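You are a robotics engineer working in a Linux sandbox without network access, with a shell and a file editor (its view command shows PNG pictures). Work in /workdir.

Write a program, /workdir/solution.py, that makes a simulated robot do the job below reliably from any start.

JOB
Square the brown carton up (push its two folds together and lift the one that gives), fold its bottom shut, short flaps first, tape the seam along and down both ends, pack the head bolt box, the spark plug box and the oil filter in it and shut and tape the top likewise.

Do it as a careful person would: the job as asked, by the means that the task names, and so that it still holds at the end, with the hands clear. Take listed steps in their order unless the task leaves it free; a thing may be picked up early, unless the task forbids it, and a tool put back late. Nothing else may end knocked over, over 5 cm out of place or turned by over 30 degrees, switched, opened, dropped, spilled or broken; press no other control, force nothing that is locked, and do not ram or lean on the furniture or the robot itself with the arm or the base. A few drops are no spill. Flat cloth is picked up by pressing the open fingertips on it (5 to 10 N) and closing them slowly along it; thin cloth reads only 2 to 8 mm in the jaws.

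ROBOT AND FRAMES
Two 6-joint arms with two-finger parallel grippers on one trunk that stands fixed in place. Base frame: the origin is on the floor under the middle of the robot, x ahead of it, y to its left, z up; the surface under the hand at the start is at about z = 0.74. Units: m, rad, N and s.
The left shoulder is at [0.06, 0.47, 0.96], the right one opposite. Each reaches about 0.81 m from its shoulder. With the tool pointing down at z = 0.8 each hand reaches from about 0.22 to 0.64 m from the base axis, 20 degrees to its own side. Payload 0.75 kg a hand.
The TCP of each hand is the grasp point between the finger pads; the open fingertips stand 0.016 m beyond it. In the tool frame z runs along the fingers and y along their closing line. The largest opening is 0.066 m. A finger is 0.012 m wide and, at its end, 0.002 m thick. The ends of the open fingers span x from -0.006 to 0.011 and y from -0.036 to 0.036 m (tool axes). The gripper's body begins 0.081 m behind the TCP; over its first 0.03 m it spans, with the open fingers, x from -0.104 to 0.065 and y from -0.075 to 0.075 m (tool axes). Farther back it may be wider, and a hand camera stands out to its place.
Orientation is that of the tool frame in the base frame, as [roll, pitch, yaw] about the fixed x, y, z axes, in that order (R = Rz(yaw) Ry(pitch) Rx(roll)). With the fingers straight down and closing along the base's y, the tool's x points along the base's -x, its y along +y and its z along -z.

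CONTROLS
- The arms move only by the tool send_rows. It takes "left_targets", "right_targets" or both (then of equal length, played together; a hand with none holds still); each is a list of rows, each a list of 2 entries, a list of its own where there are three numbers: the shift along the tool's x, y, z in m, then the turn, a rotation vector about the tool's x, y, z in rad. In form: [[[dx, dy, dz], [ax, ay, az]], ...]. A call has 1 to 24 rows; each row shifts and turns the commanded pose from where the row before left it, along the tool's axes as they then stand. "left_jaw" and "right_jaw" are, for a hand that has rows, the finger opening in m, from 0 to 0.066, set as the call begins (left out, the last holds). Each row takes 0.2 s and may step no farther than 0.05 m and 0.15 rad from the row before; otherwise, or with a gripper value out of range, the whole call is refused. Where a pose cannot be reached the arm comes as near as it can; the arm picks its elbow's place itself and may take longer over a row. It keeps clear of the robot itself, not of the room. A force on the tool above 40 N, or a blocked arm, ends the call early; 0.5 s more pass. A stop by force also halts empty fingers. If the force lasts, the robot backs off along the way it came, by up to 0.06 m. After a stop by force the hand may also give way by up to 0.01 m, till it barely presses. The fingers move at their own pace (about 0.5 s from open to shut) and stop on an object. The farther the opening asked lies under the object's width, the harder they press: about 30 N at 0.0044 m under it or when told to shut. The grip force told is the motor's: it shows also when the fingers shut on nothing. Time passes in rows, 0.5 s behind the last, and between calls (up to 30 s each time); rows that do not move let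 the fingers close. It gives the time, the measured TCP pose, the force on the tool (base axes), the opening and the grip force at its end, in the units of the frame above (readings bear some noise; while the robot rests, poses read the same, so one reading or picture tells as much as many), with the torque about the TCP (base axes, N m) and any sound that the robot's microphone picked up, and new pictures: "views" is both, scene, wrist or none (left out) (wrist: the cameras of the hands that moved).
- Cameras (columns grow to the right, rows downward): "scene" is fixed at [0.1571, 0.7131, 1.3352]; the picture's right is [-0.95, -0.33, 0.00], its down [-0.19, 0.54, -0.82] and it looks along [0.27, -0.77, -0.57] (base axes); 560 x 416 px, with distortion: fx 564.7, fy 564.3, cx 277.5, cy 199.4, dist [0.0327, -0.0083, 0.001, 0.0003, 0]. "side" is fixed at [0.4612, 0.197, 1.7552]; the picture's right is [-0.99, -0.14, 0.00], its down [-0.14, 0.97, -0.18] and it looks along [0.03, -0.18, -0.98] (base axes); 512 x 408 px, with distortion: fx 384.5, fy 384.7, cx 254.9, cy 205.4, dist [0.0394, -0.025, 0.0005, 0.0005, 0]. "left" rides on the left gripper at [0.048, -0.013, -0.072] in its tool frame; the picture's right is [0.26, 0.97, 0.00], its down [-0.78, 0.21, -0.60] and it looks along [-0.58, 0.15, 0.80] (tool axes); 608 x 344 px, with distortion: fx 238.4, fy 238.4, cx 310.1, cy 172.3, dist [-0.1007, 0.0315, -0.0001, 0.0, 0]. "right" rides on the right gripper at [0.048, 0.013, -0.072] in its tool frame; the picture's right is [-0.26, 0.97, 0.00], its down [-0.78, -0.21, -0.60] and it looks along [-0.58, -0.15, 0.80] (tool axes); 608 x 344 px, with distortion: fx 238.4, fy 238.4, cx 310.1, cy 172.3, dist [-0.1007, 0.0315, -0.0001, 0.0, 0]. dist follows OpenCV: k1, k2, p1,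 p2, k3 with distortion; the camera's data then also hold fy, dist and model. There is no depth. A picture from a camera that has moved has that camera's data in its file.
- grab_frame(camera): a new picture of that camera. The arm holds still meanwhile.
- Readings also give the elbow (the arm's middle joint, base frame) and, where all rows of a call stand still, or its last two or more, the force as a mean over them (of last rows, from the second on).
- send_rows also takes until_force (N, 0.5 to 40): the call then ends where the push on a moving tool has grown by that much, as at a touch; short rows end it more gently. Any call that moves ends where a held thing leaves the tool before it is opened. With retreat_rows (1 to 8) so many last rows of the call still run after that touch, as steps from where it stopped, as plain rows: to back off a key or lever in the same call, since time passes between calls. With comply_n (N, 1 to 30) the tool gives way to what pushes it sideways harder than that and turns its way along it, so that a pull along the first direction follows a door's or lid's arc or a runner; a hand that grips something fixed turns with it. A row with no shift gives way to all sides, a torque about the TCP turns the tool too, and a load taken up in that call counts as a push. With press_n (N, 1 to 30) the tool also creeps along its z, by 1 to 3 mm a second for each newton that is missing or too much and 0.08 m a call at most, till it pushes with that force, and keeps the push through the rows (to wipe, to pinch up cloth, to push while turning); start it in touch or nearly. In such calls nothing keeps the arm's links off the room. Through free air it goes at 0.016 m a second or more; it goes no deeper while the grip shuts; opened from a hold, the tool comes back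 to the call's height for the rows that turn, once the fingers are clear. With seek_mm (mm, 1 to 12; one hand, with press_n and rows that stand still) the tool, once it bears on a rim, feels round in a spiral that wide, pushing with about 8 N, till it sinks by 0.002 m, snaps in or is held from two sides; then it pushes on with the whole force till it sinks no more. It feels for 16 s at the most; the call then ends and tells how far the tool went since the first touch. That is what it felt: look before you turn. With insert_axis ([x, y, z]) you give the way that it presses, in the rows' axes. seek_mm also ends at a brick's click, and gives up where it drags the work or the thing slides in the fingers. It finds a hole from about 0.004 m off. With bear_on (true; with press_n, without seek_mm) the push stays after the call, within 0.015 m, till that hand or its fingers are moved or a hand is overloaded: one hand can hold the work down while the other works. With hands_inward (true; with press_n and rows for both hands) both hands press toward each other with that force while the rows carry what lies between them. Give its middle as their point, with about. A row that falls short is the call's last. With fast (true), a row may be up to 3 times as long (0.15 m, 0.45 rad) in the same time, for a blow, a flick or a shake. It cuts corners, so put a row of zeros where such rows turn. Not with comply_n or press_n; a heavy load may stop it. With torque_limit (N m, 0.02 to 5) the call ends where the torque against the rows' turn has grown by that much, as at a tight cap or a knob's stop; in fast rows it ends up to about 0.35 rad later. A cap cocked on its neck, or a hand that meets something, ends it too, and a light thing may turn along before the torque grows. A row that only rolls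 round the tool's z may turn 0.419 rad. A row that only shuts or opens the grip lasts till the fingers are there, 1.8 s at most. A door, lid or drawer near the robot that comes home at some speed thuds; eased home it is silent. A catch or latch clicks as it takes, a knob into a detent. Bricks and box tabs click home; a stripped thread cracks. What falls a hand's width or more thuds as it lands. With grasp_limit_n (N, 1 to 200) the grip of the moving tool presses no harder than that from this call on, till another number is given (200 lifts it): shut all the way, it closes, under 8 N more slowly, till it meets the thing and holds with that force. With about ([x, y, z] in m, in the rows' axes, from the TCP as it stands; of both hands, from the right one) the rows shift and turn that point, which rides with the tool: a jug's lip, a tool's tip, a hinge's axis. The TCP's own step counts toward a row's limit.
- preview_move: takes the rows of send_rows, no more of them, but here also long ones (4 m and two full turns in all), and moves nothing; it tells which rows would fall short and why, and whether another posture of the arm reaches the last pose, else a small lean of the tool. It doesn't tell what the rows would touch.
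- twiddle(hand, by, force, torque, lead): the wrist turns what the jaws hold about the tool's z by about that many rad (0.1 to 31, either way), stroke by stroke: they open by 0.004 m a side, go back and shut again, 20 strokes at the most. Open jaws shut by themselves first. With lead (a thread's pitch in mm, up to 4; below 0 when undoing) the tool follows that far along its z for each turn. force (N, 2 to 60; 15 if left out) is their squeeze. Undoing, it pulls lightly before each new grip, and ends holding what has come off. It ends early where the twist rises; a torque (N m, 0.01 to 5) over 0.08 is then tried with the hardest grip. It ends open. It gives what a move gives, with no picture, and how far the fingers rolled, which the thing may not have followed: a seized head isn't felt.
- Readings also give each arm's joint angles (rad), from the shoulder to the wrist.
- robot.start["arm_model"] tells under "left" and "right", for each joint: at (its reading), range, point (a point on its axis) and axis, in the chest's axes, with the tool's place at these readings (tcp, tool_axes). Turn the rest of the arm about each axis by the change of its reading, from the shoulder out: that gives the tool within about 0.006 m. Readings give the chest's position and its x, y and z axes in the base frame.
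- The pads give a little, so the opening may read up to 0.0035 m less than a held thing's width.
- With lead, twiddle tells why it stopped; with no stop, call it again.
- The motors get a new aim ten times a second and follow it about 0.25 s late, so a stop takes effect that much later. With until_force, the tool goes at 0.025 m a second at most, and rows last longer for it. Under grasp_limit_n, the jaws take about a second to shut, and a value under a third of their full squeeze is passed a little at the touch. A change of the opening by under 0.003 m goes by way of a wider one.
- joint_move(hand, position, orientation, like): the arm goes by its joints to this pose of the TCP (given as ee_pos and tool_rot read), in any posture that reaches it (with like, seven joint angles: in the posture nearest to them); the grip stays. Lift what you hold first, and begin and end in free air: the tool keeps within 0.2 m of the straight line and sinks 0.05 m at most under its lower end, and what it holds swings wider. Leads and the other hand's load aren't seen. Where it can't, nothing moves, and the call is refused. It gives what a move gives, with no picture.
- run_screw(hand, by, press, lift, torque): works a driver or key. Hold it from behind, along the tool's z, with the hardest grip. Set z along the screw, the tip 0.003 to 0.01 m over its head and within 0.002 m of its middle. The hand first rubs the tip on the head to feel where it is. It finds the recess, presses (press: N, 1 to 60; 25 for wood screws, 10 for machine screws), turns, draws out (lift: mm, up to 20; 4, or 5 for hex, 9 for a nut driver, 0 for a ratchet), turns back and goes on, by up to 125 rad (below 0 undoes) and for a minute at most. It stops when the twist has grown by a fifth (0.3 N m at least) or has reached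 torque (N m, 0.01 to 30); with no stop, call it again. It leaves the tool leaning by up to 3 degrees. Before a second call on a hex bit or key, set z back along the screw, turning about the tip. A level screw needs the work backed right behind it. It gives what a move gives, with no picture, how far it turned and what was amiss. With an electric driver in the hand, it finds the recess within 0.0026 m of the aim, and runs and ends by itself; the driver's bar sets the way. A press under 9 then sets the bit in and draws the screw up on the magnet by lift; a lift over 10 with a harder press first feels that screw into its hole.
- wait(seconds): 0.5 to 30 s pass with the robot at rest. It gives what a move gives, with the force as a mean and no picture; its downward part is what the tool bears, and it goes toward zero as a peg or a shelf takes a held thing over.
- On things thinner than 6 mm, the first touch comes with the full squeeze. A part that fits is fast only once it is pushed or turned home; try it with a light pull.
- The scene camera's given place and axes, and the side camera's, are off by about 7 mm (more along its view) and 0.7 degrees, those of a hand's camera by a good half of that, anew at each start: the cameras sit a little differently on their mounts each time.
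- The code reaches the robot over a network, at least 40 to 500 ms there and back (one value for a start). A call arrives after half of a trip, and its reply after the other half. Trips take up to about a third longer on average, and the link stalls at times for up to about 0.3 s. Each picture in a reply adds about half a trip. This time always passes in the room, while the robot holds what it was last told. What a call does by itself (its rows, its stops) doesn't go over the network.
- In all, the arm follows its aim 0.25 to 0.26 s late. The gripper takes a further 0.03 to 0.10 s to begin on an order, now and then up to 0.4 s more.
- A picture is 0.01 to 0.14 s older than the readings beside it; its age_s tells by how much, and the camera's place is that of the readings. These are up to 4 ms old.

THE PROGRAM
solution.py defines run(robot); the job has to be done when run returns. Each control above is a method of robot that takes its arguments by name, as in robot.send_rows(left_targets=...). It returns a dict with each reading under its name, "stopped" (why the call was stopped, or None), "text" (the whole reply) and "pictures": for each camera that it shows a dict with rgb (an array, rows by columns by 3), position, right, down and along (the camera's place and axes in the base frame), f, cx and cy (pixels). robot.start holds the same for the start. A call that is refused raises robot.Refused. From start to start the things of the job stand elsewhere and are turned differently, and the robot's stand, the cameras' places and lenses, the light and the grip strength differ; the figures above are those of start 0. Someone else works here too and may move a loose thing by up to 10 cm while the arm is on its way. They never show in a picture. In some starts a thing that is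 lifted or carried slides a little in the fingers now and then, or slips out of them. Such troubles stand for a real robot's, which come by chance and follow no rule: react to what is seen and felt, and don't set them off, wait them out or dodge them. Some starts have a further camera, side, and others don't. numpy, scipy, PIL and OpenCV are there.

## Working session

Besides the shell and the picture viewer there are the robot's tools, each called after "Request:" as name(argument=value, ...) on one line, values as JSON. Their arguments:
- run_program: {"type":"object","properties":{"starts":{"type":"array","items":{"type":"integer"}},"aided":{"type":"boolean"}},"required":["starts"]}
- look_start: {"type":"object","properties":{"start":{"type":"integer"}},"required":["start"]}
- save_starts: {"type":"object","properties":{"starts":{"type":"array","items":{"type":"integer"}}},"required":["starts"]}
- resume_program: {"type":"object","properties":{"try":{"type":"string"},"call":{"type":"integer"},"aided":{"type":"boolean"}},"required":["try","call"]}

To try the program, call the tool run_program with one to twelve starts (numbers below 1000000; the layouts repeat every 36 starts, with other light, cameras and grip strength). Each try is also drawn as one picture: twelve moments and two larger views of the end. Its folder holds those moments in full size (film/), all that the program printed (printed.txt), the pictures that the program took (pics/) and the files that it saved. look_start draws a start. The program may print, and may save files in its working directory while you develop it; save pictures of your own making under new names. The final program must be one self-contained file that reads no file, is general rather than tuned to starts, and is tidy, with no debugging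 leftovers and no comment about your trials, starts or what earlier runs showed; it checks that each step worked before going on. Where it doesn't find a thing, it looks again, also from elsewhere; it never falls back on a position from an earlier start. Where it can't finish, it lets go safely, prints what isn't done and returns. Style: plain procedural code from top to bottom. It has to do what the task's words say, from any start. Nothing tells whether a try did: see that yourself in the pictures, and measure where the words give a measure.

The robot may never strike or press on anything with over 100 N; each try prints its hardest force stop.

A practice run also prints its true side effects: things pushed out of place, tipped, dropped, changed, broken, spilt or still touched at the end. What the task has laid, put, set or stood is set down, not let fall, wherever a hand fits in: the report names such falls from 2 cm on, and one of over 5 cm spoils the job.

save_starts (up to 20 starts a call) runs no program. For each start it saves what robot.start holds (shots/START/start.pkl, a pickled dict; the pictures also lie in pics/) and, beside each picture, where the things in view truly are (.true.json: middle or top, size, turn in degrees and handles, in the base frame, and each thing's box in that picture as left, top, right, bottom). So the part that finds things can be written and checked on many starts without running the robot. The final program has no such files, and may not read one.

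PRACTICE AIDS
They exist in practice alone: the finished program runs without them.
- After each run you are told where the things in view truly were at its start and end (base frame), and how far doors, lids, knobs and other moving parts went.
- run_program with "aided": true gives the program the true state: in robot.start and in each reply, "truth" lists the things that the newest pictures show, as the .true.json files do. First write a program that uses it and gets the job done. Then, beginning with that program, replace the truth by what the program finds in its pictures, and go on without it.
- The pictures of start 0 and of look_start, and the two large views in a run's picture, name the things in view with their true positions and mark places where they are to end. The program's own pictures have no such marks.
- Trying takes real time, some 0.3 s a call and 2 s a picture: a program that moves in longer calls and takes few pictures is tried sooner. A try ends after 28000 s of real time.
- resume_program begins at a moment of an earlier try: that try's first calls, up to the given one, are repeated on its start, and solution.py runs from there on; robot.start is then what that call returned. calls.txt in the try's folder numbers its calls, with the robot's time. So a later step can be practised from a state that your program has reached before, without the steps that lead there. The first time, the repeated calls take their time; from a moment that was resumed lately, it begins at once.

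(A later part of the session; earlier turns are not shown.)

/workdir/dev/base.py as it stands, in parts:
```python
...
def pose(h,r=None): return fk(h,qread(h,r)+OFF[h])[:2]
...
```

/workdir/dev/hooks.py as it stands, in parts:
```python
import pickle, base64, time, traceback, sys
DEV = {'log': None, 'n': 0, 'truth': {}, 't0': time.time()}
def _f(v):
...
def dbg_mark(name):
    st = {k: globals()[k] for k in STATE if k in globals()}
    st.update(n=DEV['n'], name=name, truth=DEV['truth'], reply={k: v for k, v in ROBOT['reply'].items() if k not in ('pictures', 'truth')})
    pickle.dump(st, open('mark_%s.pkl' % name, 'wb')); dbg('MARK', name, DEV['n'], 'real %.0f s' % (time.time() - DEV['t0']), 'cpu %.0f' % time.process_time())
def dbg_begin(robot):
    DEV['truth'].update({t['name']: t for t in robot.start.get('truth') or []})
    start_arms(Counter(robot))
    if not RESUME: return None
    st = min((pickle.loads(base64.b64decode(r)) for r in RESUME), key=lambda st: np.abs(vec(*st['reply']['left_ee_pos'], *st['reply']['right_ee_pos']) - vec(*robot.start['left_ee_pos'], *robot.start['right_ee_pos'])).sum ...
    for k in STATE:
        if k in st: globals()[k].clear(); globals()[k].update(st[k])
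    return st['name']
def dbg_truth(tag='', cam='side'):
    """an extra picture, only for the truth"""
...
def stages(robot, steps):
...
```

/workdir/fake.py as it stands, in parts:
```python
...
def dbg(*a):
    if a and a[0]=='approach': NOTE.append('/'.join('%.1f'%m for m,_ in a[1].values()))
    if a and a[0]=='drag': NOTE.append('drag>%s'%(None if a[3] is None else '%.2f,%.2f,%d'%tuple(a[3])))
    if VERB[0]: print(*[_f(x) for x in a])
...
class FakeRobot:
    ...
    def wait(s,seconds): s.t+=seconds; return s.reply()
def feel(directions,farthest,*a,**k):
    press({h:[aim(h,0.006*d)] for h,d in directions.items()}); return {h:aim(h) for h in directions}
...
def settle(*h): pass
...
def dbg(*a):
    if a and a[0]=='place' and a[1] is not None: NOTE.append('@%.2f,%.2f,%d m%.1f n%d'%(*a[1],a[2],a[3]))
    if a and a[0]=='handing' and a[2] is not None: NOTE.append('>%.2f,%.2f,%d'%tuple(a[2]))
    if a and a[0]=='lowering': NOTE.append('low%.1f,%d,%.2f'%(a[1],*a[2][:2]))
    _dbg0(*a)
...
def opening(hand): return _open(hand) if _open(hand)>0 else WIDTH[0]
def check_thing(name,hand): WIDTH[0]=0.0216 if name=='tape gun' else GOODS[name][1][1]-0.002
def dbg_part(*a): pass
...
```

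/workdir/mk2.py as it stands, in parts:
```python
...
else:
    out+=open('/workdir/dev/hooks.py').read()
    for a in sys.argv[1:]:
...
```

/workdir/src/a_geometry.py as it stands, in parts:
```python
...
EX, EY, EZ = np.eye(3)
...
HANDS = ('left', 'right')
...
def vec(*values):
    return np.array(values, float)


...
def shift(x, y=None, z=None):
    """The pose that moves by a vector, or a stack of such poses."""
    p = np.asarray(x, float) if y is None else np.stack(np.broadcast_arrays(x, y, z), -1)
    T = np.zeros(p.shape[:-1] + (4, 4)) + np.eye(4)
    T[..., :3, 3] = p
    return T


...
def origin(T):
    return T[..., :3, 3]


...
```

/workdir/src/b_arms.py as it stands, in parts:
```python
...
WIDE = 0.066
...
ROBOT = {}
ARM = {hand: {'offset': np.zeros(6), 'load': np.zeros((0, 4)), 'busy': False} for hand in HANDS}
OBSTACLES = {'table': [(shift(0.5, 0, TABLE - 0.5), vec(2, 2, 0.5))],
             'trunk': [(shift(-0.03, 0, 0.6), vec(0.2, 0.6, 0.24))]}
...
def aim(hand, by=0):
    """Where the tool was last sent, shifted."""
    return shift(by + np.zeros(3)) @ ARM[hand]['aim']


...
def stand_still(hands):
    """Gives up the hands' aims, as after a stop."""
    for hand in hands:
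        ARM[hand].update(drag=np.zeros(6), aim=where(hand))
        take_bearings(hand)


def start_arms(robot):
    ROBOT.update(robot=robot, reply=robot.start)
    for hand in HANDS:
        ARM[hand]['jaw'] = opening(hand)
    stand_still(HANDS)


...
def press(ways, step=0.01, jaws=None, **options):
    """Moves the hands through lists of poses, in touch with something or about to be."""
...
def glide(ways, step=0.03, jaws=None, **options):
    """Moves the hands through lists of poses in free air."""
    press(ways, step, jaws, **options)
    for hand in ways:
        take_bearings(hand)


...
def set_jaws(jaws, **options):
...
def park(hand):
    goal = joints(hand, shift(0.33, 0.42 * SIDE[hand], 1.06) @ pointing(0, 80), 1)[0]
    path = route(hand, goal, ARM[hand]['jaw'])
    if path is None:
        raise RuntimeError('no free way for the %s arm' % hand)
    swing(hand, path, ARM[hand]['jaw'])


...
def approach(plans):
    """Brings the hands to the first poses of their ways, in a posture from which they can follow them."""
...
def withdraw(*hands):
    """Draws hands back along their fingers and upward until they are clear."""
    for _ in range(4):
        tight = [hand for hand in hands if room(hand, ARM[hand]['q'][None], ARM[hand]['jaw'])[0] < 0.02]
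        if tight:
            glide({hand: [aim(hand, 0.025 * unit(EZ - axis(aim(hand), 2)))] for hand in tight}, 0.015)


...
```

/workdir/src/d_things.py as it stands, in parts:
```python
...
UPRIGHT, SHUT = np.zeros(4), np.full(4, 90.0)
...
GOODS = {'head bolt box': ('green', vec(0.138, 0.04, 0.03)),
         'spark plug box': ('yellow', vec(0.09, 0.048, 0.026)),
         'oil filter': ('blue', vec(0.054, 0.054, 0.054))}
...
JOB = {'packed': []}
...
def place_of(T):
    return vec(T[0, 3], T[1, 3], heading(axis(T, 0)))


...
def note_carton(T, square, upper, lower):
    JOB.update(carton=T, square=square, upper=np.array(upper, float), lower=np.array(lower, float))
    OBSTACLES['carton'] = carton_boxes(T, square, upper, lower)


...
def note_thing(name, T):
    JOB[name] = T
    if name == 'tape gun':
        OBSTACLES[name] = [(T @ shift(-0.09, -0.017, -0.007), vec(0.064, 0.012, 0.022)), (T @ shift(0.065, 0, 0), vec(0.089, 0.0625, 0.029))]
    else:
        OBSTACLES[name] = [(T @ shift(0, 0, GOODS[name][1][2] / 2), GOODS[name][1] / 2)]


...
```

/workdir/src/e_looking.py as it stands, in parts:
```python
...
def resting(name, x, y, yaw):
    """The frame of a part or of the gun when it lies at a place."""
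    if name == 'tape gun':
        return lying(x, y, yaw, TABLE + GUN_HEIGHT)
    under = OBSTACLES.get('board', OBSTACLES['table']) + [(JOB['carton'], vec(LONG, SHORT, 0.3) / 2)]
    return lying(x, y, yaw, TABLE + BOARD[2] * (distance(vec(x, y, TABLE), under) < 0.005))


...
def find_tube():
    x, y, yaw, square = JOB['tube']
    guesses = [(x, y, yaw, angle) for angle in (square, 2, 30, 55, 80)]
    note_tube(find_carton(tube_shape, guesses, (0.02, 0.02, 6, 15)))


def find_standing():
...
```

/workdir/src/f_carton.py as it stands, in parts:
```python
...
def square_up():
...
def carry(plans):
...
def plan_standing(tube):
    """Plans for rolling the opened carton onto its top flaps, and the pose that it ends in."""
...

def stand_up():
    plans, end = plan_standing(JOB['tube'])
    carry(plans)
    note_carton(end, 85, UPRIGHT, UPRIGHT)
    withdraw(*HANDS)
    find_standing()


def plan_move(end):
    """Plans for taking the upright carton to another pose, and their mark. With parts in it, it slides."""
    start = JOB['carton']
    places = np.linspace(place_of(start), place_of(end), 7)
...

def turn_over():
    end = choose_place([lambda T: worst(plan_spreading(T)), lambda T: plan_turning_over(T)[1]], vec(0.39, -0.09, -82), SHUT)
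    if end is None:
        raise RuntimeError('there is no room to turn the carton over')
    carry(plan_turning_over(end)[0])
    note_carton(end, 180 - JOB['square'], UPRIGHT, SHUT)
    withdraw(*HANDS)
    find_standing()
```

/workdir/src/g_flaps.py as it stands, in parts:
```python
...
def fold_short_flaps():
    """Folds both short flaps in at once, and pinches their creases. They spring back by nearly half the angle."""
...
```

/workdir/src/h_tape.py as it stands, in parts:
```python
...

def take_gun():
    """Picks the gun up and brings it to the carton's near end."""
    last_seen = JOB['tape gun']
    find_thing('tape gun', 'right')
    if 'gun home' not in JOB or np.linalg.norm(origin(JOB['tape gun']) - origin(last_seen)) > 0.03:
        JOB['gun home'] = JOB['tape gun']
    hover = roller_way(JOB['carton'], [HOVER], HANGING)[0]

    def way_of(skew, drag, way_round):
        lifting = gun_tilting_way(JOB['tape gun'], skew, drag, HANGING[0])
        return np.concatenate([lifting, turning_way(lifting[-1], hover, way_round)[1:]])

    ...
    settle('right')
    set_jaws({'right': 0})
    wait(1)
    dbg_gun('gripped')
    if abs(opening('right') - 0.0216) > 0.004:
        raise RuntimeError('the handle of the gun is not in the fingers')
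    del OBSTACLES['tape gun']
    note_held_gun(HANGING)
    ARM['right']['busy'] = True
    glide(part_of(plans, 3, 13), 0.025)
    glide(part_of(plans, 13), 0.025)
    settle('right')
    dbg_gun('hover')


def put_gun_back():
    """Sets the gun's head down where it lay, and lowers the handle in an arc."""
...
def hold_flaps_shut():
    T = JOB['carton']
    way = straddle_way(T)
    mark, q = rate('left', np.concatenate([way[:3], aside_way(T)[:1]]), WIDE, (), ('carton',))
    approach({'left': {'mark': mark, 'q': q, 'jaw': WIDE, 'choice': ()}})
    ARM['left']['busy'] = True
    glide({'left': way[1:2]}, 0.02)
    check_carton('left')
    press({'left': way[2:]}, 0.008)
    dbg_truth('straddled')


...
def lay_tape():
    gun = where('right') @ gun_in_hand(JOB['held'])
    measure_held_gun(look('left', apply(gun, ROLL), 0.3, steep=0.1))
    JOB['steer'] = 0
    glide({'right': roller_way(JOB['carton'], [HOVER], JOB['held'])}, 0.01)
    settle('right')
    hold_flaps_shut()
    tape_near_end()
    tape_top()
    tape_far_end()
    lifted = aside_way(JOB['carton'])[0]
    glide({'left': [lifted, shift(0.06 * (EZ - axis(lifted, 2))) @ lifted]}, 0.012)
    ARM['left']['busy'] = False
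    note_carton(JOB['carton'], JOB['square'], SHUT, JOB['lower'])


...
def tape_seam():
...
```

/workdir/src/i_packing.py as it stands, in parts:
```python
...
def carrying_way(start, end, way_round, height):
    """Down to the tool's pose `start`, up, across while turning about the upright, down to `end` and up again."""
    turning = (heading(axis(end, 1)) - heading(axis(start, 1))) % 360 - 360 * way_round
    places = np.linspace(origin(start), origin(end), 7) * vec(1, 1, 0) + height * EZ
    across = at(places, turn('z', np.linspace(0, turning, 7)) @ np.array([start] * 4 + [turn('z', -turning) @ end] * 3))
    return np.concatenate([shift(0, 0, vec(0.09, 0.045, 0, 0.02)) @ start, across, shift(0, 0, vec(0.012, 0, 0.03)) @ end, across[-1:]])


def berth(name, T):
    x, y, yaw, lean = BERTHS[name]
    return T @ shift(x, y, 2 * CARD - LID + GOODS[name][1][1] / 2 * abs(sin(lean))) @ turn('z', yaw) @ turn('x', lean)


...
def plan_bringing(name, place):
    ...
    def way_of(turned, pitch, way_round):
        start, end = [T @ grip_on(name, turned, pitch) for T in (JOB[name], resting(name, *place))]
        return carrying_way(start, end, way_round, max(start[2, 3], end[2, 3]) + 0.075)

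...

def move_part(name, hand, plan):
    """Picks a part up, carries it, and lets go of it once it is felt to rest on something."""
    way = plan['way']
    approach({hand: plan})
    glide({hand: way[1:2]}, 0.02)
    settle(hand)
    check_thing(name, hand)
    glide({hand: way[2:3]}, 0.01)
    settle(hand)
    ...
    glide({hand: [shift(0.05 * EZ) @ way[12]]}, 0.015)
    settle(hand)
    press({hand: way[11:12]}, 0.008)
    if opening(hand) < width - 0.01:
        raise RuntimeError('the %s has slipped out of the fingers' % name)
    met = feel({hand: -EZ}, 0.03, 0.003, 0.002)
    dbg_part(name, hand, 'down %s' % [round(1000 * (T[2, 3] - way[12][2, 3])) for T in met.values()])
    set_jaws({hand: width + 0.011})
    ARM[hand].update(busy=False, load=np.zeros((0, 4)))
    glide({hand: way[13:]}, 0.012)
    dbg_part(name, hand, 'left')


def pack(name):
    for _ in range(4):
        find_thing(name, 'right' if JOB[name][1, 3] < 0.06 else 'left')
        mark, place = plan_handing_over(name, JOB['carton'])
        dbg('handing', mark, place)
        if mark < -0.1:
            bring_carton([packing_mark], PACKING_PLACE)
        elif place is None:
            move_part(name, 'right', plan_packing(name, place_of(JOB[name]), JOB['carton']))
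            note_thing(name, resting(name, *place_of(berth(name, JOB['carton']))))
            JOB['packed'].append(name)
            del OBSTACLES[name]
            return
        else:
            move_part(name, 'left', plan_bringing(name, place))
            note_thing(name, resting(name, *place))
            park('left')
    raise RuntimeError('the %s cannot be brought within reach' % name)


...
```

```bash
cd /workdir && cat dev/r1.py dev/r2.py lg.sh tl.sh && ls runs | tail -8 && cat src/c_vision.py
```

```text
def gunviews():
    views=[]
    for k in range(2):
        G=where('right')@gun_in_hand(JOB['held']); views.append(look('left',apply(G,ROLL),0.3,views,steep=0.1))
    take('scene'); take('right'); dbg_gun('seen')
def run(robot): stages(robot,[('survey',survey),('square',square_up),('stand',lambda:(stand_up(),withdraw(*HANDS),find_standing())),('shorts',fold_short_flaps),('longs',fold_long_flaps),('gun',take_gun),('gunviews',gunviews)])
def tapeviews():
    C=JOB['carton']
    look('left',apply(C,vec(-0.114,0,0.03)),0.25,steep=0); look('left',apply(C,vec(0,0,0.05)),0.25,steep=1); take('scene')
def run(robot): stages(robot,[('survey',survey),('square',square_up),('stand',lambda:(stand_up(),withdraw(*HANDS),find_standing())),('shorts',fold_short_flaps),('longs',fold_long_flaps),('gun',take_gun),('tape',lay_tape),('tapeviews',tapeviews)])
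#!/bin/bash
# lg.sh run [from-pattern] : short logs
for d in /workdir/runs/$1*; do echo "== $(basename $d)"; awk -v p="${2:-.}" '$0~p{f=1} f' $d/log.txt | grep -v -E '^  \.[0-9]+ t.*g[0-9.]+$|^  File|^    |^Traceback|^calibrated|^THING' | sed 's/ (the readings are.*//' | cut -c1-${W:-150}; done
#!/bin/bash
# compact tape log of the newest (or given) run
d=$(ls -d /workdir/runs/$1* | tail -1); echo $d
python3 - $d <<'P'
import sys,re
tag='';heard='';F=''
for l in open(sys.argv[1]+'/log.txt'):
    l=l.rstrip()
    if l.startswith('  .'):
        m=re.search(r'heard: ([a-z, ]*)',l); heard+=(m.group(1).replace('rip','r').replace(', ','') if m else ''); F=' '.join(re.findall(r'[lr](?= \[)|F\[[^]]*\]|g[\d.]+',l)); F=re.sub(r' +',' ',F)
        if 'stopped' in l: print(l[-120:])
    elif l.startswith('## '):
        m=re.match(r'## (\[.*?\]|\S+) \((.*?)\) (\S+) .*',l); tag=re.sub(r' +',' ',m.group(1)).replace('. ',' ') if m else l[:30]; c=(m.group(2)[:-6]+' '+m.group(3)+' '+' '.join(re.findall(r'[bf][BT]=\d\d+',l))) if m else ''
        if not tag.startswith('['): print(tag,c)
    elif 'gun in tool' in l:
        m=re.search(r'roller true (\[.*?\]) model (\[.*?\]) lean (\S+) model (\S+)',l); f=lambda s:re.sub(r' +',' ',s.replace('.',''))
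        if m: print('%-26s true %-15s model %-15s lean %s/%s %-4s %s | %s'%(tag,f(m.group(1)),f(m.group(2)),m.group(3),m.group(4),heard,F,c)); heard=''
    elif not l.startswith(('  File','    ','Traceback')): print(l[:170])
P
064_start0
065_start0
066_start0
067_start0
068_start0
069_start0
070_start0
071_start0
# ---------------------------------------------------------------- seeing
#
# A shape is a list of parts (colour, corners): prisms whose corners are two equal rings, one after the other.
# It is found by sliding it over the colour in the pictures and then fitting its outline to their edges.

CAMERA = {}


def take(name):
    """A new picture with its camera's data."""
    reply = ROBOT['reply']
    picture = ROBOT['robot'].grab_frame(camera=name)['pictures'][name]
    given = shift(picture['position'])
    given[:3, :3] = Rotation.from_matrix(np.column_stack([picture['right'], picture['down'], picture['along']])).as_matrix()
    camera = CAMERA.setdefault(name, {'correction': np.zeros(6), 'tints': []})
    view = {'name': name, 'rgb': picture['rgb'], 'mount': given, 'colours': {},
            'focus': vec(picture['f'], picture.get('fy', picture['f'])), 'centre': vec(picture['cx'], picture['cy']),
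            'dist': np.array(picture.get('dist', np.zeros(5)), float)}
    if name in HANDS:
        view.update(q=motor_joints(name, reply), mount=inverse(read_pose(name, reply)) @ given)
    pixels = picture['rgb'][::3, ::3].reshape(-1, 3) + 8.0
    tint = np.log(pixels / pixels[:, 1:2])
    pale = (pixels.min(1) > 110) & (pixels.max(1) < 261) & (np.abs(tint[:, 0] - 0.03) < 0.09) & (np.abs(tint[:, 2] + 0.1) < 0.13)
    if len(camera['tints']) < 7 and pale.sum() > 200:
        camera['tints'].append(np.median(tint[pale & (pixels[:, 1] >= np.median(pixels[pale, 1]))], axis=0))
    dbg_view(view)
    return view


def eye(view, offset=None, correction=None):
    """The pose of a view's camera, by the calibration in use or the one given."""
    name = view['name']
    correction = CAMERA[name]['correction'] if correction is None else correction
    T = view['mount'] @ twist(correction[:3], correction[3:])
    return forward(name, view['q'] + (ARM[name]['offset'] if offset is None else offset))[0] @ T if name in HANDS else T


def flatten(T, points):
    """Points as directions from a camera at T."""
    local = (points - origin(T)) @ T[:3, :3]
    return local[..., :2] / np.maximum(local[..., 2:], 0.01)


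def distort(view, xy):
    k1, k2, p1, p2, k3 = view['dist']
    x, y = xy[..., 0], xy[..., 1]
    r2 = np.minimum(x * x + y * y, 4.0)
    bent = xy * (1 + r2 * (k1 + r2 * (k2 + r2 * k3)))[..., None]
    bent += np.stack([2 * p1 * x * y + p2 * (r2 + 2 * x * x), p1 * (r2 + 2 * y * y) + 2 * p2 * x * y], -1)
    return bent * view['focus'] + view['centre']


def colour(view, name):
    """How much each pixel has of a colour, from 0 to about 1. 'robot' is what is dark and grey."""
    if name not in view['colours']:
        tints = CAMERA[view['name']]['tints'] or [vec(0.03, 0, -0.1)]
        rgb = (cv2.GaussianBlur(view['rgb'].astype(np.float32), (0, 0), 0.7) + 8) / np.exp(np.median(tints, axis=0)).astype(np.float32)
        r, g, b = np.moveaxis(rgb / np.percentile(rgb[::4, ::4, 1], 92), -1, 0)
        rg, gb = np.log(r / g), np.log(g / b)
        recipes = {
            'robot': lambda: (g < 0.5) & (np.abs(rg) + np.abs(gb) < 0.2 + 0.02 / g),
            'brown': lambda: np.minimum(rg / 0.15, gb / 0.21) * np.clip(g / 0.1 - 1, 0, 1),
            'print': lambda: np.minimum(rg / 0.07, gb / 0.07) * np.clip(g / 0.1 - 1, 0, 1),
            'tape': lambda: (rg + gb) / 2,
            'orange': lambda: (rg + gb - 0.5) / 0.4 * np.clip(rg / 0.15, 0, 1),
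            'red': lambda: (rg - 1.2 * gb - 0.05) / 0.5,
            'yellow': lambda: (g - b) / 0.55 * np.clip((gb - 0.3) / 0.2, 0, 1) * np.clip((0.5 - rg) / 0.15, 0, 1),
            'green': lambda: (g - r - 0.03) / 0.3 * np.clip((gb + 0.08) / 0.1, 0, 1),
            'blue': lambda: np.minimum((-rg - gb - 0.4) / 0.5, (-gb - 0.2) / 0.2),
            'white': lambda: np.minimum(np.minimum(r, g), b) / 1.2}
        view['colours'][name] = np.clip(recipes[name](), 0, 1).astype(np.float32)
    return view['colours'][name]


def sample(view, name, pixels, outside=0.0):
    return map_coordinates(colour(view, name), np.moveaxis(pixels[..., ::-1], -1, 0), order=1, cval=outside)


def seen_as(view, name, points):
    """How much of a colour shows at points, and whether they can be seen."""
    pixels = distort(view, flatten(eye(view), points))
    return sample(view, name, pixels), 1 - sample(view, 'robot', pixels, 1.0)


def block(T, half):
    return apply(T, np.array([[x, y, z] for z in (-1, 1) for x, y in ((-1, -1), (1, -1), (1, 1), (-1, 1))]) * half)


def drum(T, radii, heights):
    around = np.arange(0, 360, 18)
    return apply(T, np.vstack([np.column_stack([r * cos(around), r * sin(around), np.full(len(around), z)]) for r, z in zip(radii, heights)]))


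def probes(shape):
    """Points (colour, places, weight) inside a shape's parts and round those that are flat."""
    found = []
    for name in dict.fromkeys(name for name, _ in shape):
        inner, outer = [], []
        for corners in [corners for other, corners in shape if other == name]:
            rings = corners.reshape(2, -1, 3)
            flat = np.linalg.norm(rings[0, 0] - rings[1, 0]) < 1e-4
            if len(corners) == 8:
                rings = np.concatenate([rings + (np.roll(rings, -1, 1) - rings) * part for part in (0, 1 / 3, 2 / 3)], 1)
            rim = rings.reshape(-1, 3) if np.linalg.norm(rings[0, 0] - rings[1, 0]) > 0.01 else rings.mean(0)
            middle = corners.mean(0)
            inner += [middle + (rim - middle) * 0.87, middle + (rim[::2] - middle) * 0.45]
            if flat and name != 'white':
                outer.append(middle + (rim - middle) * 1.25)
        found.append((name, np.vstack(inner), 0.3 if name == 'white' else 1.0))
        if outer:
            found.append((name, np.vstack(outer), -0.7))
    return found


def match(points, poses, views):
    """How well the probe points agree with the pictures at each of a stack of poses."""
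    total = np.zeros(len(poses))
    for name, places, weight in points:
        for view in views:
            value, visible = seen_as(view, name, apply(poses, places))
            total += weight * (value * visible + 0.3 * (1 - visible) * (weight > 0)).mean(-1) / len(views)
    return total


def search(shape, views, guess, reach, yaws, step):
    """The place and turn on the table (x, y, yaw) near a guess at which a shape, given about the origin, matches best."""
    points = probes(shape)
    x, y = np.meshgrid(*[np.arange(-r, r + step / 2, step) + g for g, r in zip(guess, np.broadcast_to(reach, 2))])
    places = np.column_stack([x.ravel(), y.ravel()])
    if len(places) > 150:
        name, inside, _ = points[0]
        hub = [(name, inside.mean(0) + (inside[::4] - inside.mean(0)) * 0.3, 1)]
        likely = np.max([match(hub, lying(*places.T, guess[2] + yaw, 0), views) for yaw in yaws[::max(1, len(yaws) // 6)]], axis=0)
        places = places[np.argsort(-likely + np.linalg.norm(places - guess[:2], axis=1) * 0.05)[:150 + len(places) // 20]]
    tries = np.array([(x, y, guess[2] + yaw) for x, y in places for yaw in yaws])
    spacing = vec(step, step, np.ptp(yaws) / max(len(yaws) - 1, 1))
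    for keep in (12, 6, 3, 1):
        marks = match(points, lying(*tries.T, 0), views) - 0.1 * np.linalg.norm(tries[:, :2] - guess[:2], axis=1)
        leaders = tries[np.argsort(-marks)[:keep]]
        spacing = spacing / 2
        tries = (leaders[:, None] + np.array(list(product((-1, 0, 1), repeat=3))) * spacing).reshape(-1, 3)
    return leaders[0]


def outline(shape, view, T, reach):
    """Where the pictured edges lie near the outline of a shape.

    Gives the corner numbers and share along them of the outline's points that have an edge, the edges' pixels,
    and how many points could have had one.
    """
    flat = flatten(T, np.vstack([corners for _, corners in shape]))
    height, width = view['rgb'].shape[:2]
    pad = 150
    plain = flat * view['focus'] + view['centre'] + pad
    starts = np.cumsum([0] + [len(corners) for _, corners in shape])
    found, expected = [np.zeros((0, 5))], 0
    for name in dict.fromkeys(name for name, _ in shape):
        canvas = np.zeros((2 * (height + 2 * pad), 2 * (width + 2 * pad)), np.uint8)
        sides = []
        for (other, _), first, last in zip(shape, starts, starts[1:]):
            if other == name:
                hull = first + cv2.convexHull(plain[first:last].astype(np.float32), returnPoints=False)[:, 0]
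                cv2.fillConvexPoly(canvas, np.clip(plain[hull] * 32, -4e5, 4e5).astype(np.int32), 1, shift=4)
                for i, j in zip(hull, np.roll(hull, -1)):
                    length = np.linalg.norm(plain[j] - plain[i])
                    count = min(int(length / 5 + 0.6), 60)
                    sides += [(i, j, (k + 0.5) / count) for k in range(count)]
        if not sides:
            continue
        sides = np.array(sides)
        i, j, share = sides[:, 0].astype(int), sides[:, 1].astype(int), sides[:, 2:]
        corners = np.vstack([corners for _, corners in shape])
        here, ahead = [flatten(T, corners[i] + (corners[j] - corners[i]) * (share + more)) for more in (0, 0.01)]
        outward = unit(ahead - here + 1e-12)[:, ::-1] * vec(1, -1)
        beside = (here * view['focus'] + view['centre'] + pad)[:, None] + outward[:, None] * vec(1.2, 4)[:, None]
        rim = map_coordinates(canvas, 2 * np.moveaxis(beside[..., ::-1], -1, 0), order=0, cval=1).max(1) == 0
        steps = np.arange(-reach - 4, reach + 4.1, 0.5)
        lines = distort(view, here[rim, None] + outward[rim, None] * steps[:, None] / view['focus'])
        values = sample(view, name, lines)
        hidden = sample(view, 'robot', lines, 1.0) > 0.5
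        drop = (values[:, 2:-14] + values[:, 4:-12] + values[:, 6:-10] - values[:, 10:-6] - values[:, 12:-4] - values[:, 14:-2]) / 3
        k = np.argmax(drop * (1 - 0.4 * np.abs(steps[8:-8]) / reach), axis=1)
        rows = np.arange(len(k))[:, None]
        window = k[:, None] + np.arange(2, 16)
        fall = np.maximum(-np.diff(values[rows, window], axis=1), 0) ** 2 + 1e-9
        along = (fall * (steps[window[:, 1:]] - 0.25)).sum(1) / fall.sum(1)
        good = (drop[rows[:, 0], k] > (0.12 if name == 'white' else 0.2)) & ~hidden[rows, window[:, [0, 1, -2, -1]]].any(1)
        expected += (good | ~hidden[:, len(steps) // 2 - 8:len(steps) // 2 + 9].any(1)).sum()
        found.append(np.column_stack([sides[rim], distort(view, here[rim] + outward[rim] * along[:, None] / view['focus'])])[good])
    found = np.vstack(found)
    return found[:, 0].astype(int), found[:, 1].astype(int), found[:, 2:3], found[:, 3:], expected


def misses(shape, views, eyes, edges):
    """By how many pixels the edges found miss the shape's outline, view by view."""
    corners = np.vstack([corners for _, corners in shape])
    errors = []
    for view, T, (i, j, share, pixels, _) in zip(views, eyes, edges):
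        here, ahead = [distort(view, flatten(T, corners[i] + (corners[j] - corners[i]) * (share + more))) for more in (0, 0.01)]
        along, off = unit(ahead - here + 1e-9), pixels - here
        errors.append(off[:, 0] * along[:, 1] - off[:, 1] * along[:, 0])
    return errors


def fit(shape_of, views, guess, spread, reaches=(10, 6, 3, 3), eyes_of=None, start=None):
    """The figures near a guess whose shape fits the pictures best.

    Also gives their standard errors and the share of the visible outline that was met.
    """
    guess, spread = np.array(guess, float), np.array(spread, float)
    fixed = [eye(view) for view in views]
    eyes_of = eyes_of or (lambda figures: fixed)
    z = np.zeros(len(guess)) if start is None else (start - guess) / spread
    for reach in reaches:
        figures = guess + spread * z
        shape = shape_of(figures)
        edges = [outline(shape, view, T, reach) for view, T in zip(views, eyes_of(figures))]
        scale = max(reach / 4, 0.8)

        def residuals(z):
            error = np.concatenate(misses(shape_of(guess + spread * z), views, eyes_of(guess + spread * z), edges))
            return np.r_[np.sign(error) * np.sqrt(np.log1p((error / scale) ** 2)) * 0.7, z]

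        solved = least_squares(residuals, z, max_nfev=8, ftol=1e-3)
        z = solved.x
    figures = guess + spread * z
    met = (np.abs(np.concatenate(misses(shape_of(figures), views, eyes_of(figures), edges))) < 2).sum()
    doubt = spread * np.sqrt(np.diag(np.linalg.inv(solved.jac.T @ solved.jac)))
    dbg_fit(shape_of(figures), views, eyes_of(figures), edges)
    return figures, doubt, met / max(sum(edge[-1] for edge in edges), 25)
```

```bash
cd /workdir && cat > src/j_job.py <<'E'


# ---------------------------------------------------------------- the job

def shut_and_tape():
    fold_short_flaps()
    tape_seam()


def let_go():
    """After trouble: puts down what the hands hold and draws them clear."""
    stand_still(HANDS)
    for hand in HANDS:
        held = ARM[hand]['busy']
        if held == 'tape gun' and opening(hand) > 0.01:
            put_gun_back()
        elif held in GOODS and opening(hand) > 0.01:
            take_part_back(hand)
        elif opening(hand) > ARM[hand]['jaw'] + 0.002 or 0 < ARM[hand]['jaw'] < 0.02:
            set_jaws({hand: min(opening(hand) + 0.03, WIDE)})
        ARM[hand].update(busy=None, load=np.zeros((0, 4)))
        withdraw(hand)


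def attempt(step, *arguments):
    """Does a step, and after trouble looks at the carton anew and goes on with it. Says whether it was done."""
    for tried in range(5):
        try:
            if tried:
                let_go()
            if tried and 'near edge' in JOB:
                find_tube() if 'tube' in JOB else find_standing()
            step(*arguments)
            return True
        except (RuntimeError, ROBOT['robot'].Refused) as trouble:
            print('Trouble:', trouble)
            dbg('TROUBLE', traceback.format_exc())
    return False


STEPS = [('find the things', survey),
         ('square the carton up', square_up),
         ('stand it up', stand_up),
         ('shut and tape its bottom', shut_and_tape),
         ('turn it over', turn_over),
         ('open its top', make_ready_for_packing),
         *[('pack the ' + name, pack, name) for name in GOODS],
         ('shut and tape its top', shut_and_tape)]


def run(robot):
    start_arms(robot)
    dbg_resume(robot)
    for number, (_, *step) in enumerate(STEPS):
        if not attempt(*step):
            print('Not done:', ', '.join(words for words, *_ in STEPS[number:]))
            break
        dbg_mark('s%d' % DEV['step']); DEV['step'] += 1
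    else:
        print('The carton is packed and taped.')
    try:
        let_go()
        for hand in HANDS:
            park(hand)
    except (RuntimeError, robot.Refused) as trouble:
        print('The hands stay where they are:', trouble)
    dbg_end()
E
python3 - <<'E'
import re
def sub(p,*pairs):
    s=open(p).read()
    for a,b in pairs:
        assert a in s,(p,a)
        s=s.replace(a,b)
    open(p,'w').write(s)
sub('src/b_arms.py',("'busy': False} for hand in HANDS}","'busy': None} for hand in HANDS}"),("    for _ in range(4):\n        tight","    for _ in range(7):\n        tight"))
sub('src/h_tape.py',("ARM['right']['busy'] = True","ARM['right']['busy'] = 'tape gun'"),("ARM['left']['busy'] = True","ARM['left']['busy'] = 'carton'"),("ARM['left']['busy'] = False","ARM['left']['busy'] = None"),("busy=False","busy=None"))
sub('src/f_carton.py',("""def stand_up():
    plans, end = plan_standing(JOB['tube'])
    carry(plans)
    note_carton(end, 85, UPRIGHT, UPRIGHT)
    withdraw(*HANDS)
    find_standing()
""","""def stand_up():
    if 'tube' not in JOB:
        return
    square_up()
    plans, end = plan_standing(JOB['tube'])
    carry(plans)
    del JOB['tube']
    note_carton(end, 85, UPRIGHT, UPRIGHT)
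    withdraw(*HANDS)
    find_standing()
"""),("""def turn_over():
""","""def turn_over():
    if JOB['lower'].any():
        return
"""))
s=open('src/i_packing.py').read()
a=s.index('def move_part'); b=s.index('def pack(name)')
s=s[:a]+'''def set_down(hand, pose):
    """Lowers a part toward the tool's pose, lets go of it once it is felt to rest on something, and lifts the hand."""
    above = aim(hand)
    name, width = ARM[hand]['busy'], opening(hand)
    glide({hand: [shift(0.085 * EZ) @ pose]}, 0.015)
    settle(hand)
    press({hand: [shift(0.012 * EZ) @ pose]}, 0.008)
    if opening(hand) < width - 0.01 or width < 0.01:
        raise RuntimeError('the %s has slipped out of the fingers' % name)
    met = feel({hand: -EZ}, 0.03, 0.003, 0.002)
    dbg_part(name, hand, 'down %s' % [round(1000 * (T[2, 3] - pose[2, 3])) for T in met.values()])
    set_jaws({hand: min(width + 0.012, WIDE)})
    ARM[hand].update(busy=None, load=np.zeros((0, 4)))
    glide({hand: [shift(0.03 * EZ) @ pose, above]}, 0.012)
    dbg_part(name, hand, 'left')


def take_part_back(hand):
    way = JOB['carrying way']
    nearest = 4 + np.linalg.norm(origin(way[4:11]) - origin(aim(hand)), axis=1).argmin()
    glide({hand: [aim(hand, (way[4] - aim(hand))[2, 3] * EZ), *way[nearest:3:-1]]}, 0.015)
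    set_down(hand, way[2])


def move_part(name, hand, plan):
    way = JOB['carrying way'] = plan['way']
    approach({hand: plan})
    glide({hand: way[1:2]}, 0.02)
    settle(hand)
    check_thing(name, hand)
    glide({hand: way[2:3]}, 0.01)
    settle(hand)
    set_jaws({hand: 0})
    wait(0.5)
    dbg_part(name, hand, 'gripped')
    if abs(opening(hand) + 0.002 - GOODS[name][1][1]) > 0.006:
        raise RuntimeError('the %s is not in the fingers' % name)
    del OBSTACLES[name]
    ARM[hand].update(busy=name, load=np.array([[0, 0, 0.008, 0.02]]))
    glide({hand: way[3:11]}, 0.02)
    settle(hand)
    dbg_part(name, hand, 'carried')
    set_down(hand, way[11])


'''+s[b:]
s=s.replace("""    return np.concatenate([shift(0, 0, vec(0.09, 0.045, 0, 0.02)) @ start, across, shift(0, 0, vec(0.012, 0, 0.03)) @ end, across[-1:]])""","""    return np.concatenate([shift(0, 0, vec(0.09, 0.045, 0, 0.02)) @ start, across, [end]])""")
s=s.replace("""to the tool's pose `start`, up, across while turning about the upright, down to `end` and up again.""","""to the tool's pose `start`, up, across while turning about the upright, and down to `end`.""")
s=s.replace("""            note_thing(name, resting(name, *place_of(berth(name, JOB['carton']))))
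            JOB['packed'].append(name)
            del OBSTACLES[name]
""","""            JOB['packed'].append(name)
            dbg_mark(name[:2] + 'in')
""")
s=s.replace("""            park('left')
""","""            park('left')
            dbg_mark(name[:2] + 'over')
""")
s=s.replace("max(start[2, 3], end[2, 3]) + 0.075)","max(start[2, 3], end[2, 3]) + 0.09)")
open('src/i_packing.py','w').write(s)
s=open('dev/hooks.py').read()
s=s.replace("""        if k in st: globals()[k].clear(); globals()[k].update(st[k])
""","""        if k in st: globals()[k].clear(); globals()[k].update(st[k])
    JOB.setdefault('packed', []); DEV['step'] = st.get('step', 0)
""").replace("st.update(n=DEV['n'],","st.update(step=DEV['step'] + (name[0] == 's' and name[1:].isdigit()), n=DEV['n'],").replace("'t0': time.time()}","'t0': time.time(), 'step': 0}")
s+='''
def dbg_resume(robot):
    if dbg_begin(robot): del STEPS[:DEV['step']]
    if 'LAST' in globals(): del STEPS[LAST + 1 - DEV['step']:]
def dbg_end():
    pickle.dump(DEV.get('views', [])[-40:], open('views.pkl', 'wb')); dbg('END', ROBOT['reply']['clock'])
'''
open('dev/hooks.py','w').write(s)
sub('fake.py',("busy=False","busy=None"))
sub('src/h_tape.py',("""        take_gun()
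        lay_tape()
        put_gun_back()
""","""        dbg_mark('longs%d' % DEV['step'])
        take_gun()
        dbg_mark('gun%d' % DEV['step'])
        lay_tape()
        dbg_mark('tape%d' % DEV['step'])
        put_gun_back()
"""))
E
cat >> fake.py <<'E'
def dbg_mark(*a): pass
E
cat > dev/r3.py <<'E'
def run(robot):
    def first():
        JOB.pop('tube',None); DEV['step']=3
    stages(robot,[('longs',None),('x',first),('s3',tape_seam),('s4',turn_over),('s5',make_ready_for_packing),('s6',lambda:pack('head bolt box'))])
E
./mk2.py r3 @068:longs
```

```text
resume 068_start0 200
```

Request:
resume_program(try="068_start0", call=200, aided=true)

```text
start 0: the program ran to its end; ended at 703 s after 180 calls; force stops 0; side effects: none; picture: runs/072_start0/film.png
truly, at the start (base frame, m): brown carton middle [0.434, -0.055, 0.742], turned -100.0 degrees; head bolt box middle [0.543, 0.262, 0.763], turned -105.0 degrees; brown carton inside top [0.39, -0.047, 0.818], turned -100.0 degrees; spark plug box middle [0.465, 0.282, 0.761], turned -105.0 degrees; oil filter middle [0.389, 0.302, 0.775], turned -105.0 degrees; order board middle [0.46, 0.283, 0.749], turned -105.0 degrees; brown carton back bottom flap middle [0.321, -0.187, 0.751], turned to 0.0 degrees (shut 90.0, open 0.0); brown carton front bottom flap middle [0.346, -0.039, 0.742], turned to 0.0 degrees (shut 90.0, open 0.0); brown carton left bottom flap middle [0.356, -0.005, 0.748], turned to 0.0 degrees (shut 90.0, open 0.0); brown carton back wall middle [0.408, -0.202, 0.751], turned to 178.0 degrees (shut 90.0, open 0.0); brown carton left wall middle [0.44, -0.02, 0.748], turned to 2.0 degrees (shut 90.0, open 0.0); brown carton back top flap middle [0.496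, -0.217, 0.751], turned to 0.0 degrees (shut 90.0, open 0.0); brown carton left top flap middle [0.524, -0.035, 0.748], turned to 0.0 degrees (shut 90.0, open 0.0); brown carton front top flap middle [0.521, -0.07, 0.742], turned to 0.0 degrees (shut 90.0, open 0.0)
truly, at the end (base frame, m): brown carton middle [0.446, -0.204, 0.792], turned -92.0 degrees; head bolt box middle [0.543, 0.262, 0.763], turned -105.0 degrees; brown carton inside top [0.37, -0.202, 0.748], turned -92.0 degrees; spark plug box middle [0.465, 0.282, 0.761], turned -105.0 degrees; oil filter middle [0.389, 0.302, 0.775], turned -105.0 degrees; order board middle [0.46, 0.283, 0.749], turned -105.0 degrees; brown carton right top flap middle [0.366, -0.317, 0.877], turned to 0.0 degrees (shut 90.0, open 0.0); brown carton front top flap middle [0.482, -0.205, 0.856], turned to -70.6 degrees (shut 90.0, open 0.0); brown carton back top flap middle [0.257, -0.204, 0.857], turned to -69.3 degrees (shut 90.0, open 0.0); brown carton right wall middle [0.366, -0.317, 0.792], turned to 87.4 degrees (shut 90.0, open 0.0); brown carton left top flap middle [0.373, -0.093, 0.877], turned to -0.0 degrees (shut 90.0, open 0.0); brown carton back wall middle [0.293, -0.206, 0.792], turned to 92.6 degrees (shut 90.0, open 0.0); brown carton right bottom flap middle [0.366, -0.278, 0.747], turned to 91.8 degrees (shut 90.0, open 0.0); red tape gun middle [0.45, -0.395, 0.769], turned -16.0 degrees; brown carton front bottom flap middle [0.408, -0.203, 0.742], turned to 90.3 degrees (shut 90.0, open 0.0); brown carton left wall middle [0.373, -0.093, 0.792], turned to 87.4 degrees (shut 90.0, open 0.0)
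truly, parts that move: brown carton back bottom flap turns from 90 (shut) to 0 (open) degrees: 0 at the start, 0 to 90.5 on the way, 90.1 at the end; brown carton front bottom flap turns from 90 (shut) to 0 (open) degrees: 0 at the start, 0 to 90.5 on the way, 90.3 at the end; brown carton left bottom flap turns from 90 (shut) to 0 (open) degrees: 0 at the start, 0 to 161.9 on the way, 94.1 at the end; brown carton back wall turns from 90 (shut) to 0 (open) degrees: 178 at the start, 88.7 to 178 on the way, 92.6 at the end; brown carton left wall turns from 90 (shut) to 0 (open) degrees: 2 at the start, 2 to 91.3 on the way, 87.4 at the end; brown carton back top flap turns from 90 (shut) to 0 (open) degrees: 0 at the start, -115.9 to 3.8 on the way, -69.3 at the end; brown carton left top flap turns from 90 (shut) to 0 (open) degrees: 0 at the start, 0 to 0 on the way, -0 at the end; brown carton front top flap turns from 90 (shut) to 0 (open) degrees: 0 at the start, -118.1 to 1.6 on the way, -70.6 at the end
~~~~~^^^^^^^^^^^^^^^^^^^^^^^^^^^^^^^^^^^^^^^^^^
  File "solution.py", line 1955, in move_part
    check_thing(name, hand)
    ~~~~~~~~~~~^^^^^^^^^^^^
  File "solution.py", line 1036, in check_thing
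    raise RuntimeError('the %s has been moved' % name)
RuntimeError: the head bolt box has been moved
```

```bash
cd /workdir && ./tl.sh 072 | cut -c1-200
```

```text
/workdir/runs/072_start0
MARK x 200 real 266 s cpu 1
place None 0.9628 0
MARK longs3 200 real 266 s cpu 1
THING tape gun [ 0.448 -0.399 -1.045] doubt [0.343 0.24  0.205] share 1 true ((0.447 -0.394 0.769) 0 0)
approach {right:(0.9412 (-12 0.17 1))}
LAST LOOK tape gun right 0.9504 0.4242
gripped 0.336 -0.207 -40 bB=53 fB=53
gripped                    true [-267 -18 -150] model [-281 -185 -345] lean 90/34      r F[1 1 7] g21.7 | 0.336 -0.207 -40 bB=53 fB=53
hover 0.336 -0.207 -40 bB=53 fB=53
hover                      true [-163 1 -39]    model [-164 -1 -41]   lean -13/-12      r F[-10 0 -12] g21.7 | 0.336 -0.207 -40 bB=53 fB=53
MARK gun3 217 real 305 s cpu 1
HELD [36.369  1.376 -0.512 -3.024 -1.021 -1.857] [0.214 0.263 0.072 0.253 0.073 0.162] 0.7638 1
approach {left:(0.7628 ())}
CHECK [1.118 1.46  0.472] share 0.5714
straddled 0.336 -0.207 -40 bB=90 fB=90
[-134.5 -68 -12 0 0 ]      true [-135 -2 -70]   model [-135 0 -69]    lean -12/-12      r F[19 2 1] g21.7 | 0.336 -0.207 -40 bB=90 fB=90
[-126.5 -30 -12 2.6 -1 ]   true [-126 -5 -30]   model [-104 -4 -19]   lean -11/-17 r    r F[-13 -4 -13] g22.6 | 0.336 -0.207 -40 bB=90 fB=90
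[-126.5 -2 -12 2.6 0 ]     true [-125 -2 -3]    model [-104 -2 8]     lean -11/-17      r F[-14 -6 -14] g22.6 | 0.336 -0.207 -40 bB=90 fB=90
[-119.5 12.5 -8 1.5 0 ]    true [-102 2 12]     model [-97 4 18]      lean -10/-12      r F[19 4 6] g21.7 | 0.336 -0.207 -40 bB=90 fB=90
[-107 12.5 -3 1 2 ]        true [-99 1 11]      model [-95 3 16]      lean -3/-4      r F[15 3 9] g21.7 | 0.336 -0.207 -40 bB=90 fB=90
[-60 12.5 10 0.3 3.5]      true [-61 1 12]      model [-57 3 15]      lean 12/10 rrr  r F[9 6 8] g21.7 | 0.336 -0.207 -40 bB=90 fB=90
[-20 12.5 23 0.3 3.5]      true [-17 1 12]      model [-14 2 15]      lean 24/22 rr   r F[2 0 7] g21.7 | 0.336 -0.207 -40 bB=90 fB=90
[20 12.5 33 1 3.5]         true [25 2 12]       model [36 3 10]       lean 34/30 rrr  r F[ -1 -11 -2] g22.0 | 0.336 -0.207 -40 bB=90 fB=90
[60 12.5 40 1 3.5]         true [58 -1 12]      model [78 2 3]        lean 43/37 rr   r F[ 1 -12 -4] g22.6 | 0.336 -0.207 -40 bB=90 fB=90
[100 12.5 45 1 3.5]        true [97 4 12]       model [117 1 -0]      lean 49/42 r    r F[ 3 -15 -1] g22.9 | 0.336 -0.207 -40 bB=90 fB=90
[113 12.5 50 1 2.5]        true [110 1 12]      model [129 -1 -2]     lean 54/47      r F[ 4 -16 -4] g22.9 | 0.336 -0.207 -40 bB=90 fB=90
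[142 4 58 0 0.]            true [152 7 -20]     model [143 -3 -4]     lean 57/60      r F[ 5 -20 -8] g22.3 | 0.336 -0.207 -40 bB=90 fB=90
HELD [33.884 -4.823 -5.359  1.103 -0.559 -0.26 ] [1.17  1.046 0.372 1.893 0.88  1.223] 0.5 5
[138 -20 58 0 0.]          true [139 -11 -29]   model [139 -2 -28]    lean 61/60      r F[ 5 -22 -6] g22.3 | 0.336 -0.207 -40 bB=90 fB=90
settled 0.336 -0.207 -40 bB=90 fB=90
settled                    true [137 -11 -21]   model [137 -6 -20]    lean 59/58      r F[-2 13 -6] g22.3 | 0.336 -0.207 -40 bB=90 fB=90
[126.5 -20 58 -2.8 0 ]     true [126 -10 -20]   model [119 -0 -11]    lean 59/60 r    r F[-10 26 -3] g23.2 | 0.336 -0.207 -40 bB=90 fB=90
[126.5 -45 58 -2.8 0.5]    true [126 -12 -44]   model [119 1 -34]     lean 59/60 r    r F[-6 9 3] g23.2 | 0.337 -0.207 -40 bB=90 fB=90
[126.5 -72 58 -2.8 0.5]    true [125 -16 -68]   model [119 1 -60]     lean 59/60      r F[-6 6 2] g23.2 | 0.337 -0.207 -40 bB=90 fB=90
[155 -60 58 0 0.]          true [158 -23 -66]   model [154 -5 -61]    lean 58/58      r F[ 6 -21 -6] g22.9 | 0.337 -0.207 -40 bB=90 fB=90
[140 80 25 0 0.]           true [145 -9 82]     model [142 -2 85]     lean 25/25 snap r F[ -2 -13 -12] g22.6 | 0.337 -0.207 -40 bB=90 fB=90
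MARK tape3 273 real 453 s cpu 3
HELD [36.548  4.287 -6.424 -5.33  -4.668  4.963] [0.777 0.626 0.199 1.093 0.331 0.74 ] 0.7863 1
lowering 0.7531 (-15 0 1)
HELD [31.075  1.13  -1.398 -4.575 -3.719  2.475] [0.69  0.482 0.211 0.989 0.255 0.831] 0.6835 1
down 0.337 -0.207 -40 bB=90 fB=90
down                       true [-270 -8 -150]  model [-243 -186 -359] lean 90/29      r F[0 0 3] g21.7 | 0.337 -0.207 -40 bB=90 fB=90
THING tape gun [  0.451  -0.4   -17.064] doubt [0.277 0.233 0.186] share 0.8738 true ((0.45 -0.395 0.769) -16 0)
gun left [  0.003  -0.001 -16.019]
CARTON [  0.392  -0.155 -40.631  88.228  92.792  90.219  87.452  83.628] doubt [ 0.2  0.2  0.1  0.2 11.1 11.6  1.5  0.8] share 0.9221 fits 1
##  (0.337 -0.207 0.866) -40 9 
TAPE left [0.43 0.4  0.41 0.41 0.39 0.39 0.38 0.38 0.37 0.38 0.37 0.35 0.35 0.34 0.33 0.33 0.32 0.32 0.37 0.37] 0.1754 0
TAPE right [0.14 0.16 0.17 0.15 0.16 0.1  0.38 0.38 0.39 0.38 0.39 0.39 0.39 0.4  0.41 0.4  0.41 0.4  0.4  0.41] 0.1952 1
MARK s3 299 real 515 s cpu 5
place [  0.39  -0.07 -74.  ] 0.4659 66
approach {left:(0.4679 ([ 30.     30.     30.     30.     30.     28.978  25.981  21.213  15.      7.765   0.     -8.8   -17.    -24.042 -29.445 -32.841 -34.    -34.    -
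CHECK [-0.494  0.786 -0.939] share 0.7812
gripped 0.005844 0.01302
carried 0.466 -0.047 -75 bB=90 fB=90
CARTON [  0.397  -0.073 -75.196  93.709   0.259   2.77    0.433   2.663] doubt [0.2 0.5 0.1 0.4 1.1 1.8 0.3 0.4] share 0.937 fits 1
##  (0.466 -0.046 0.792) -75 9 
MARK s4 323 real 604 s cpu 9
place None 0.9716 0
approach {left:(0.7716 (30 52)) right:(1 (20 60))}
CHECK [-0.422  2.729 -0.123] share 0.6017
spreading 0.465 -0.052 -76 bB=90 fB=90
spread 0.465 -0.051 -76 bB=90 fB=90
CARTON [  0.395  -0.076 -75.842  92.517   0.216   0.767 -69.566 -70.408] doubt [0.2 0.2 0.1 0.2 0.2 0.4 0.8 0.5] share 0.9059 fits 1
##  (0.464 -0.05 0.792) -75 90 
place [  0.37  -0.21 -90.  ] 0.6438 39
approach {left:(1 (30 0)) right:(0.6438 (40 0))}
CHECK [ 0.183 -2.218 -0.72 ] share 0.7
gripped 0.005081 0.01045
carried 0.448 -0.2 -92 bB=90 fB=90
CARTON [  0.372  -0.209 -92.185  93.139   0.093   1.544 -68.025 -68.607] doubt [0.3 0.3 0.2 0.3 0.4 0.3 7.9 0.5] share 0.8168 fits 2
##  (0.446 -0.204 0.792) -92 9 
place None 0.9114 0
MARK s5 370 real 778 s cpu 21
THING head bolt box [   0.548    0.26  -105.052] doubt [0.284 0.708 0.316] share 0.981 true ((0.543 0.262 0.763) -105 0)
handing 0.4941 [0.324 0.016 0.   ]
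approach {left:(0.6603 (0 0 0))}
LAST LOOK head bolt box left 0.4499 0.7778
LAST LOOK head bolt box scene 0.4068 0.6485
RuntimeError: the head bolt box has been moved
```

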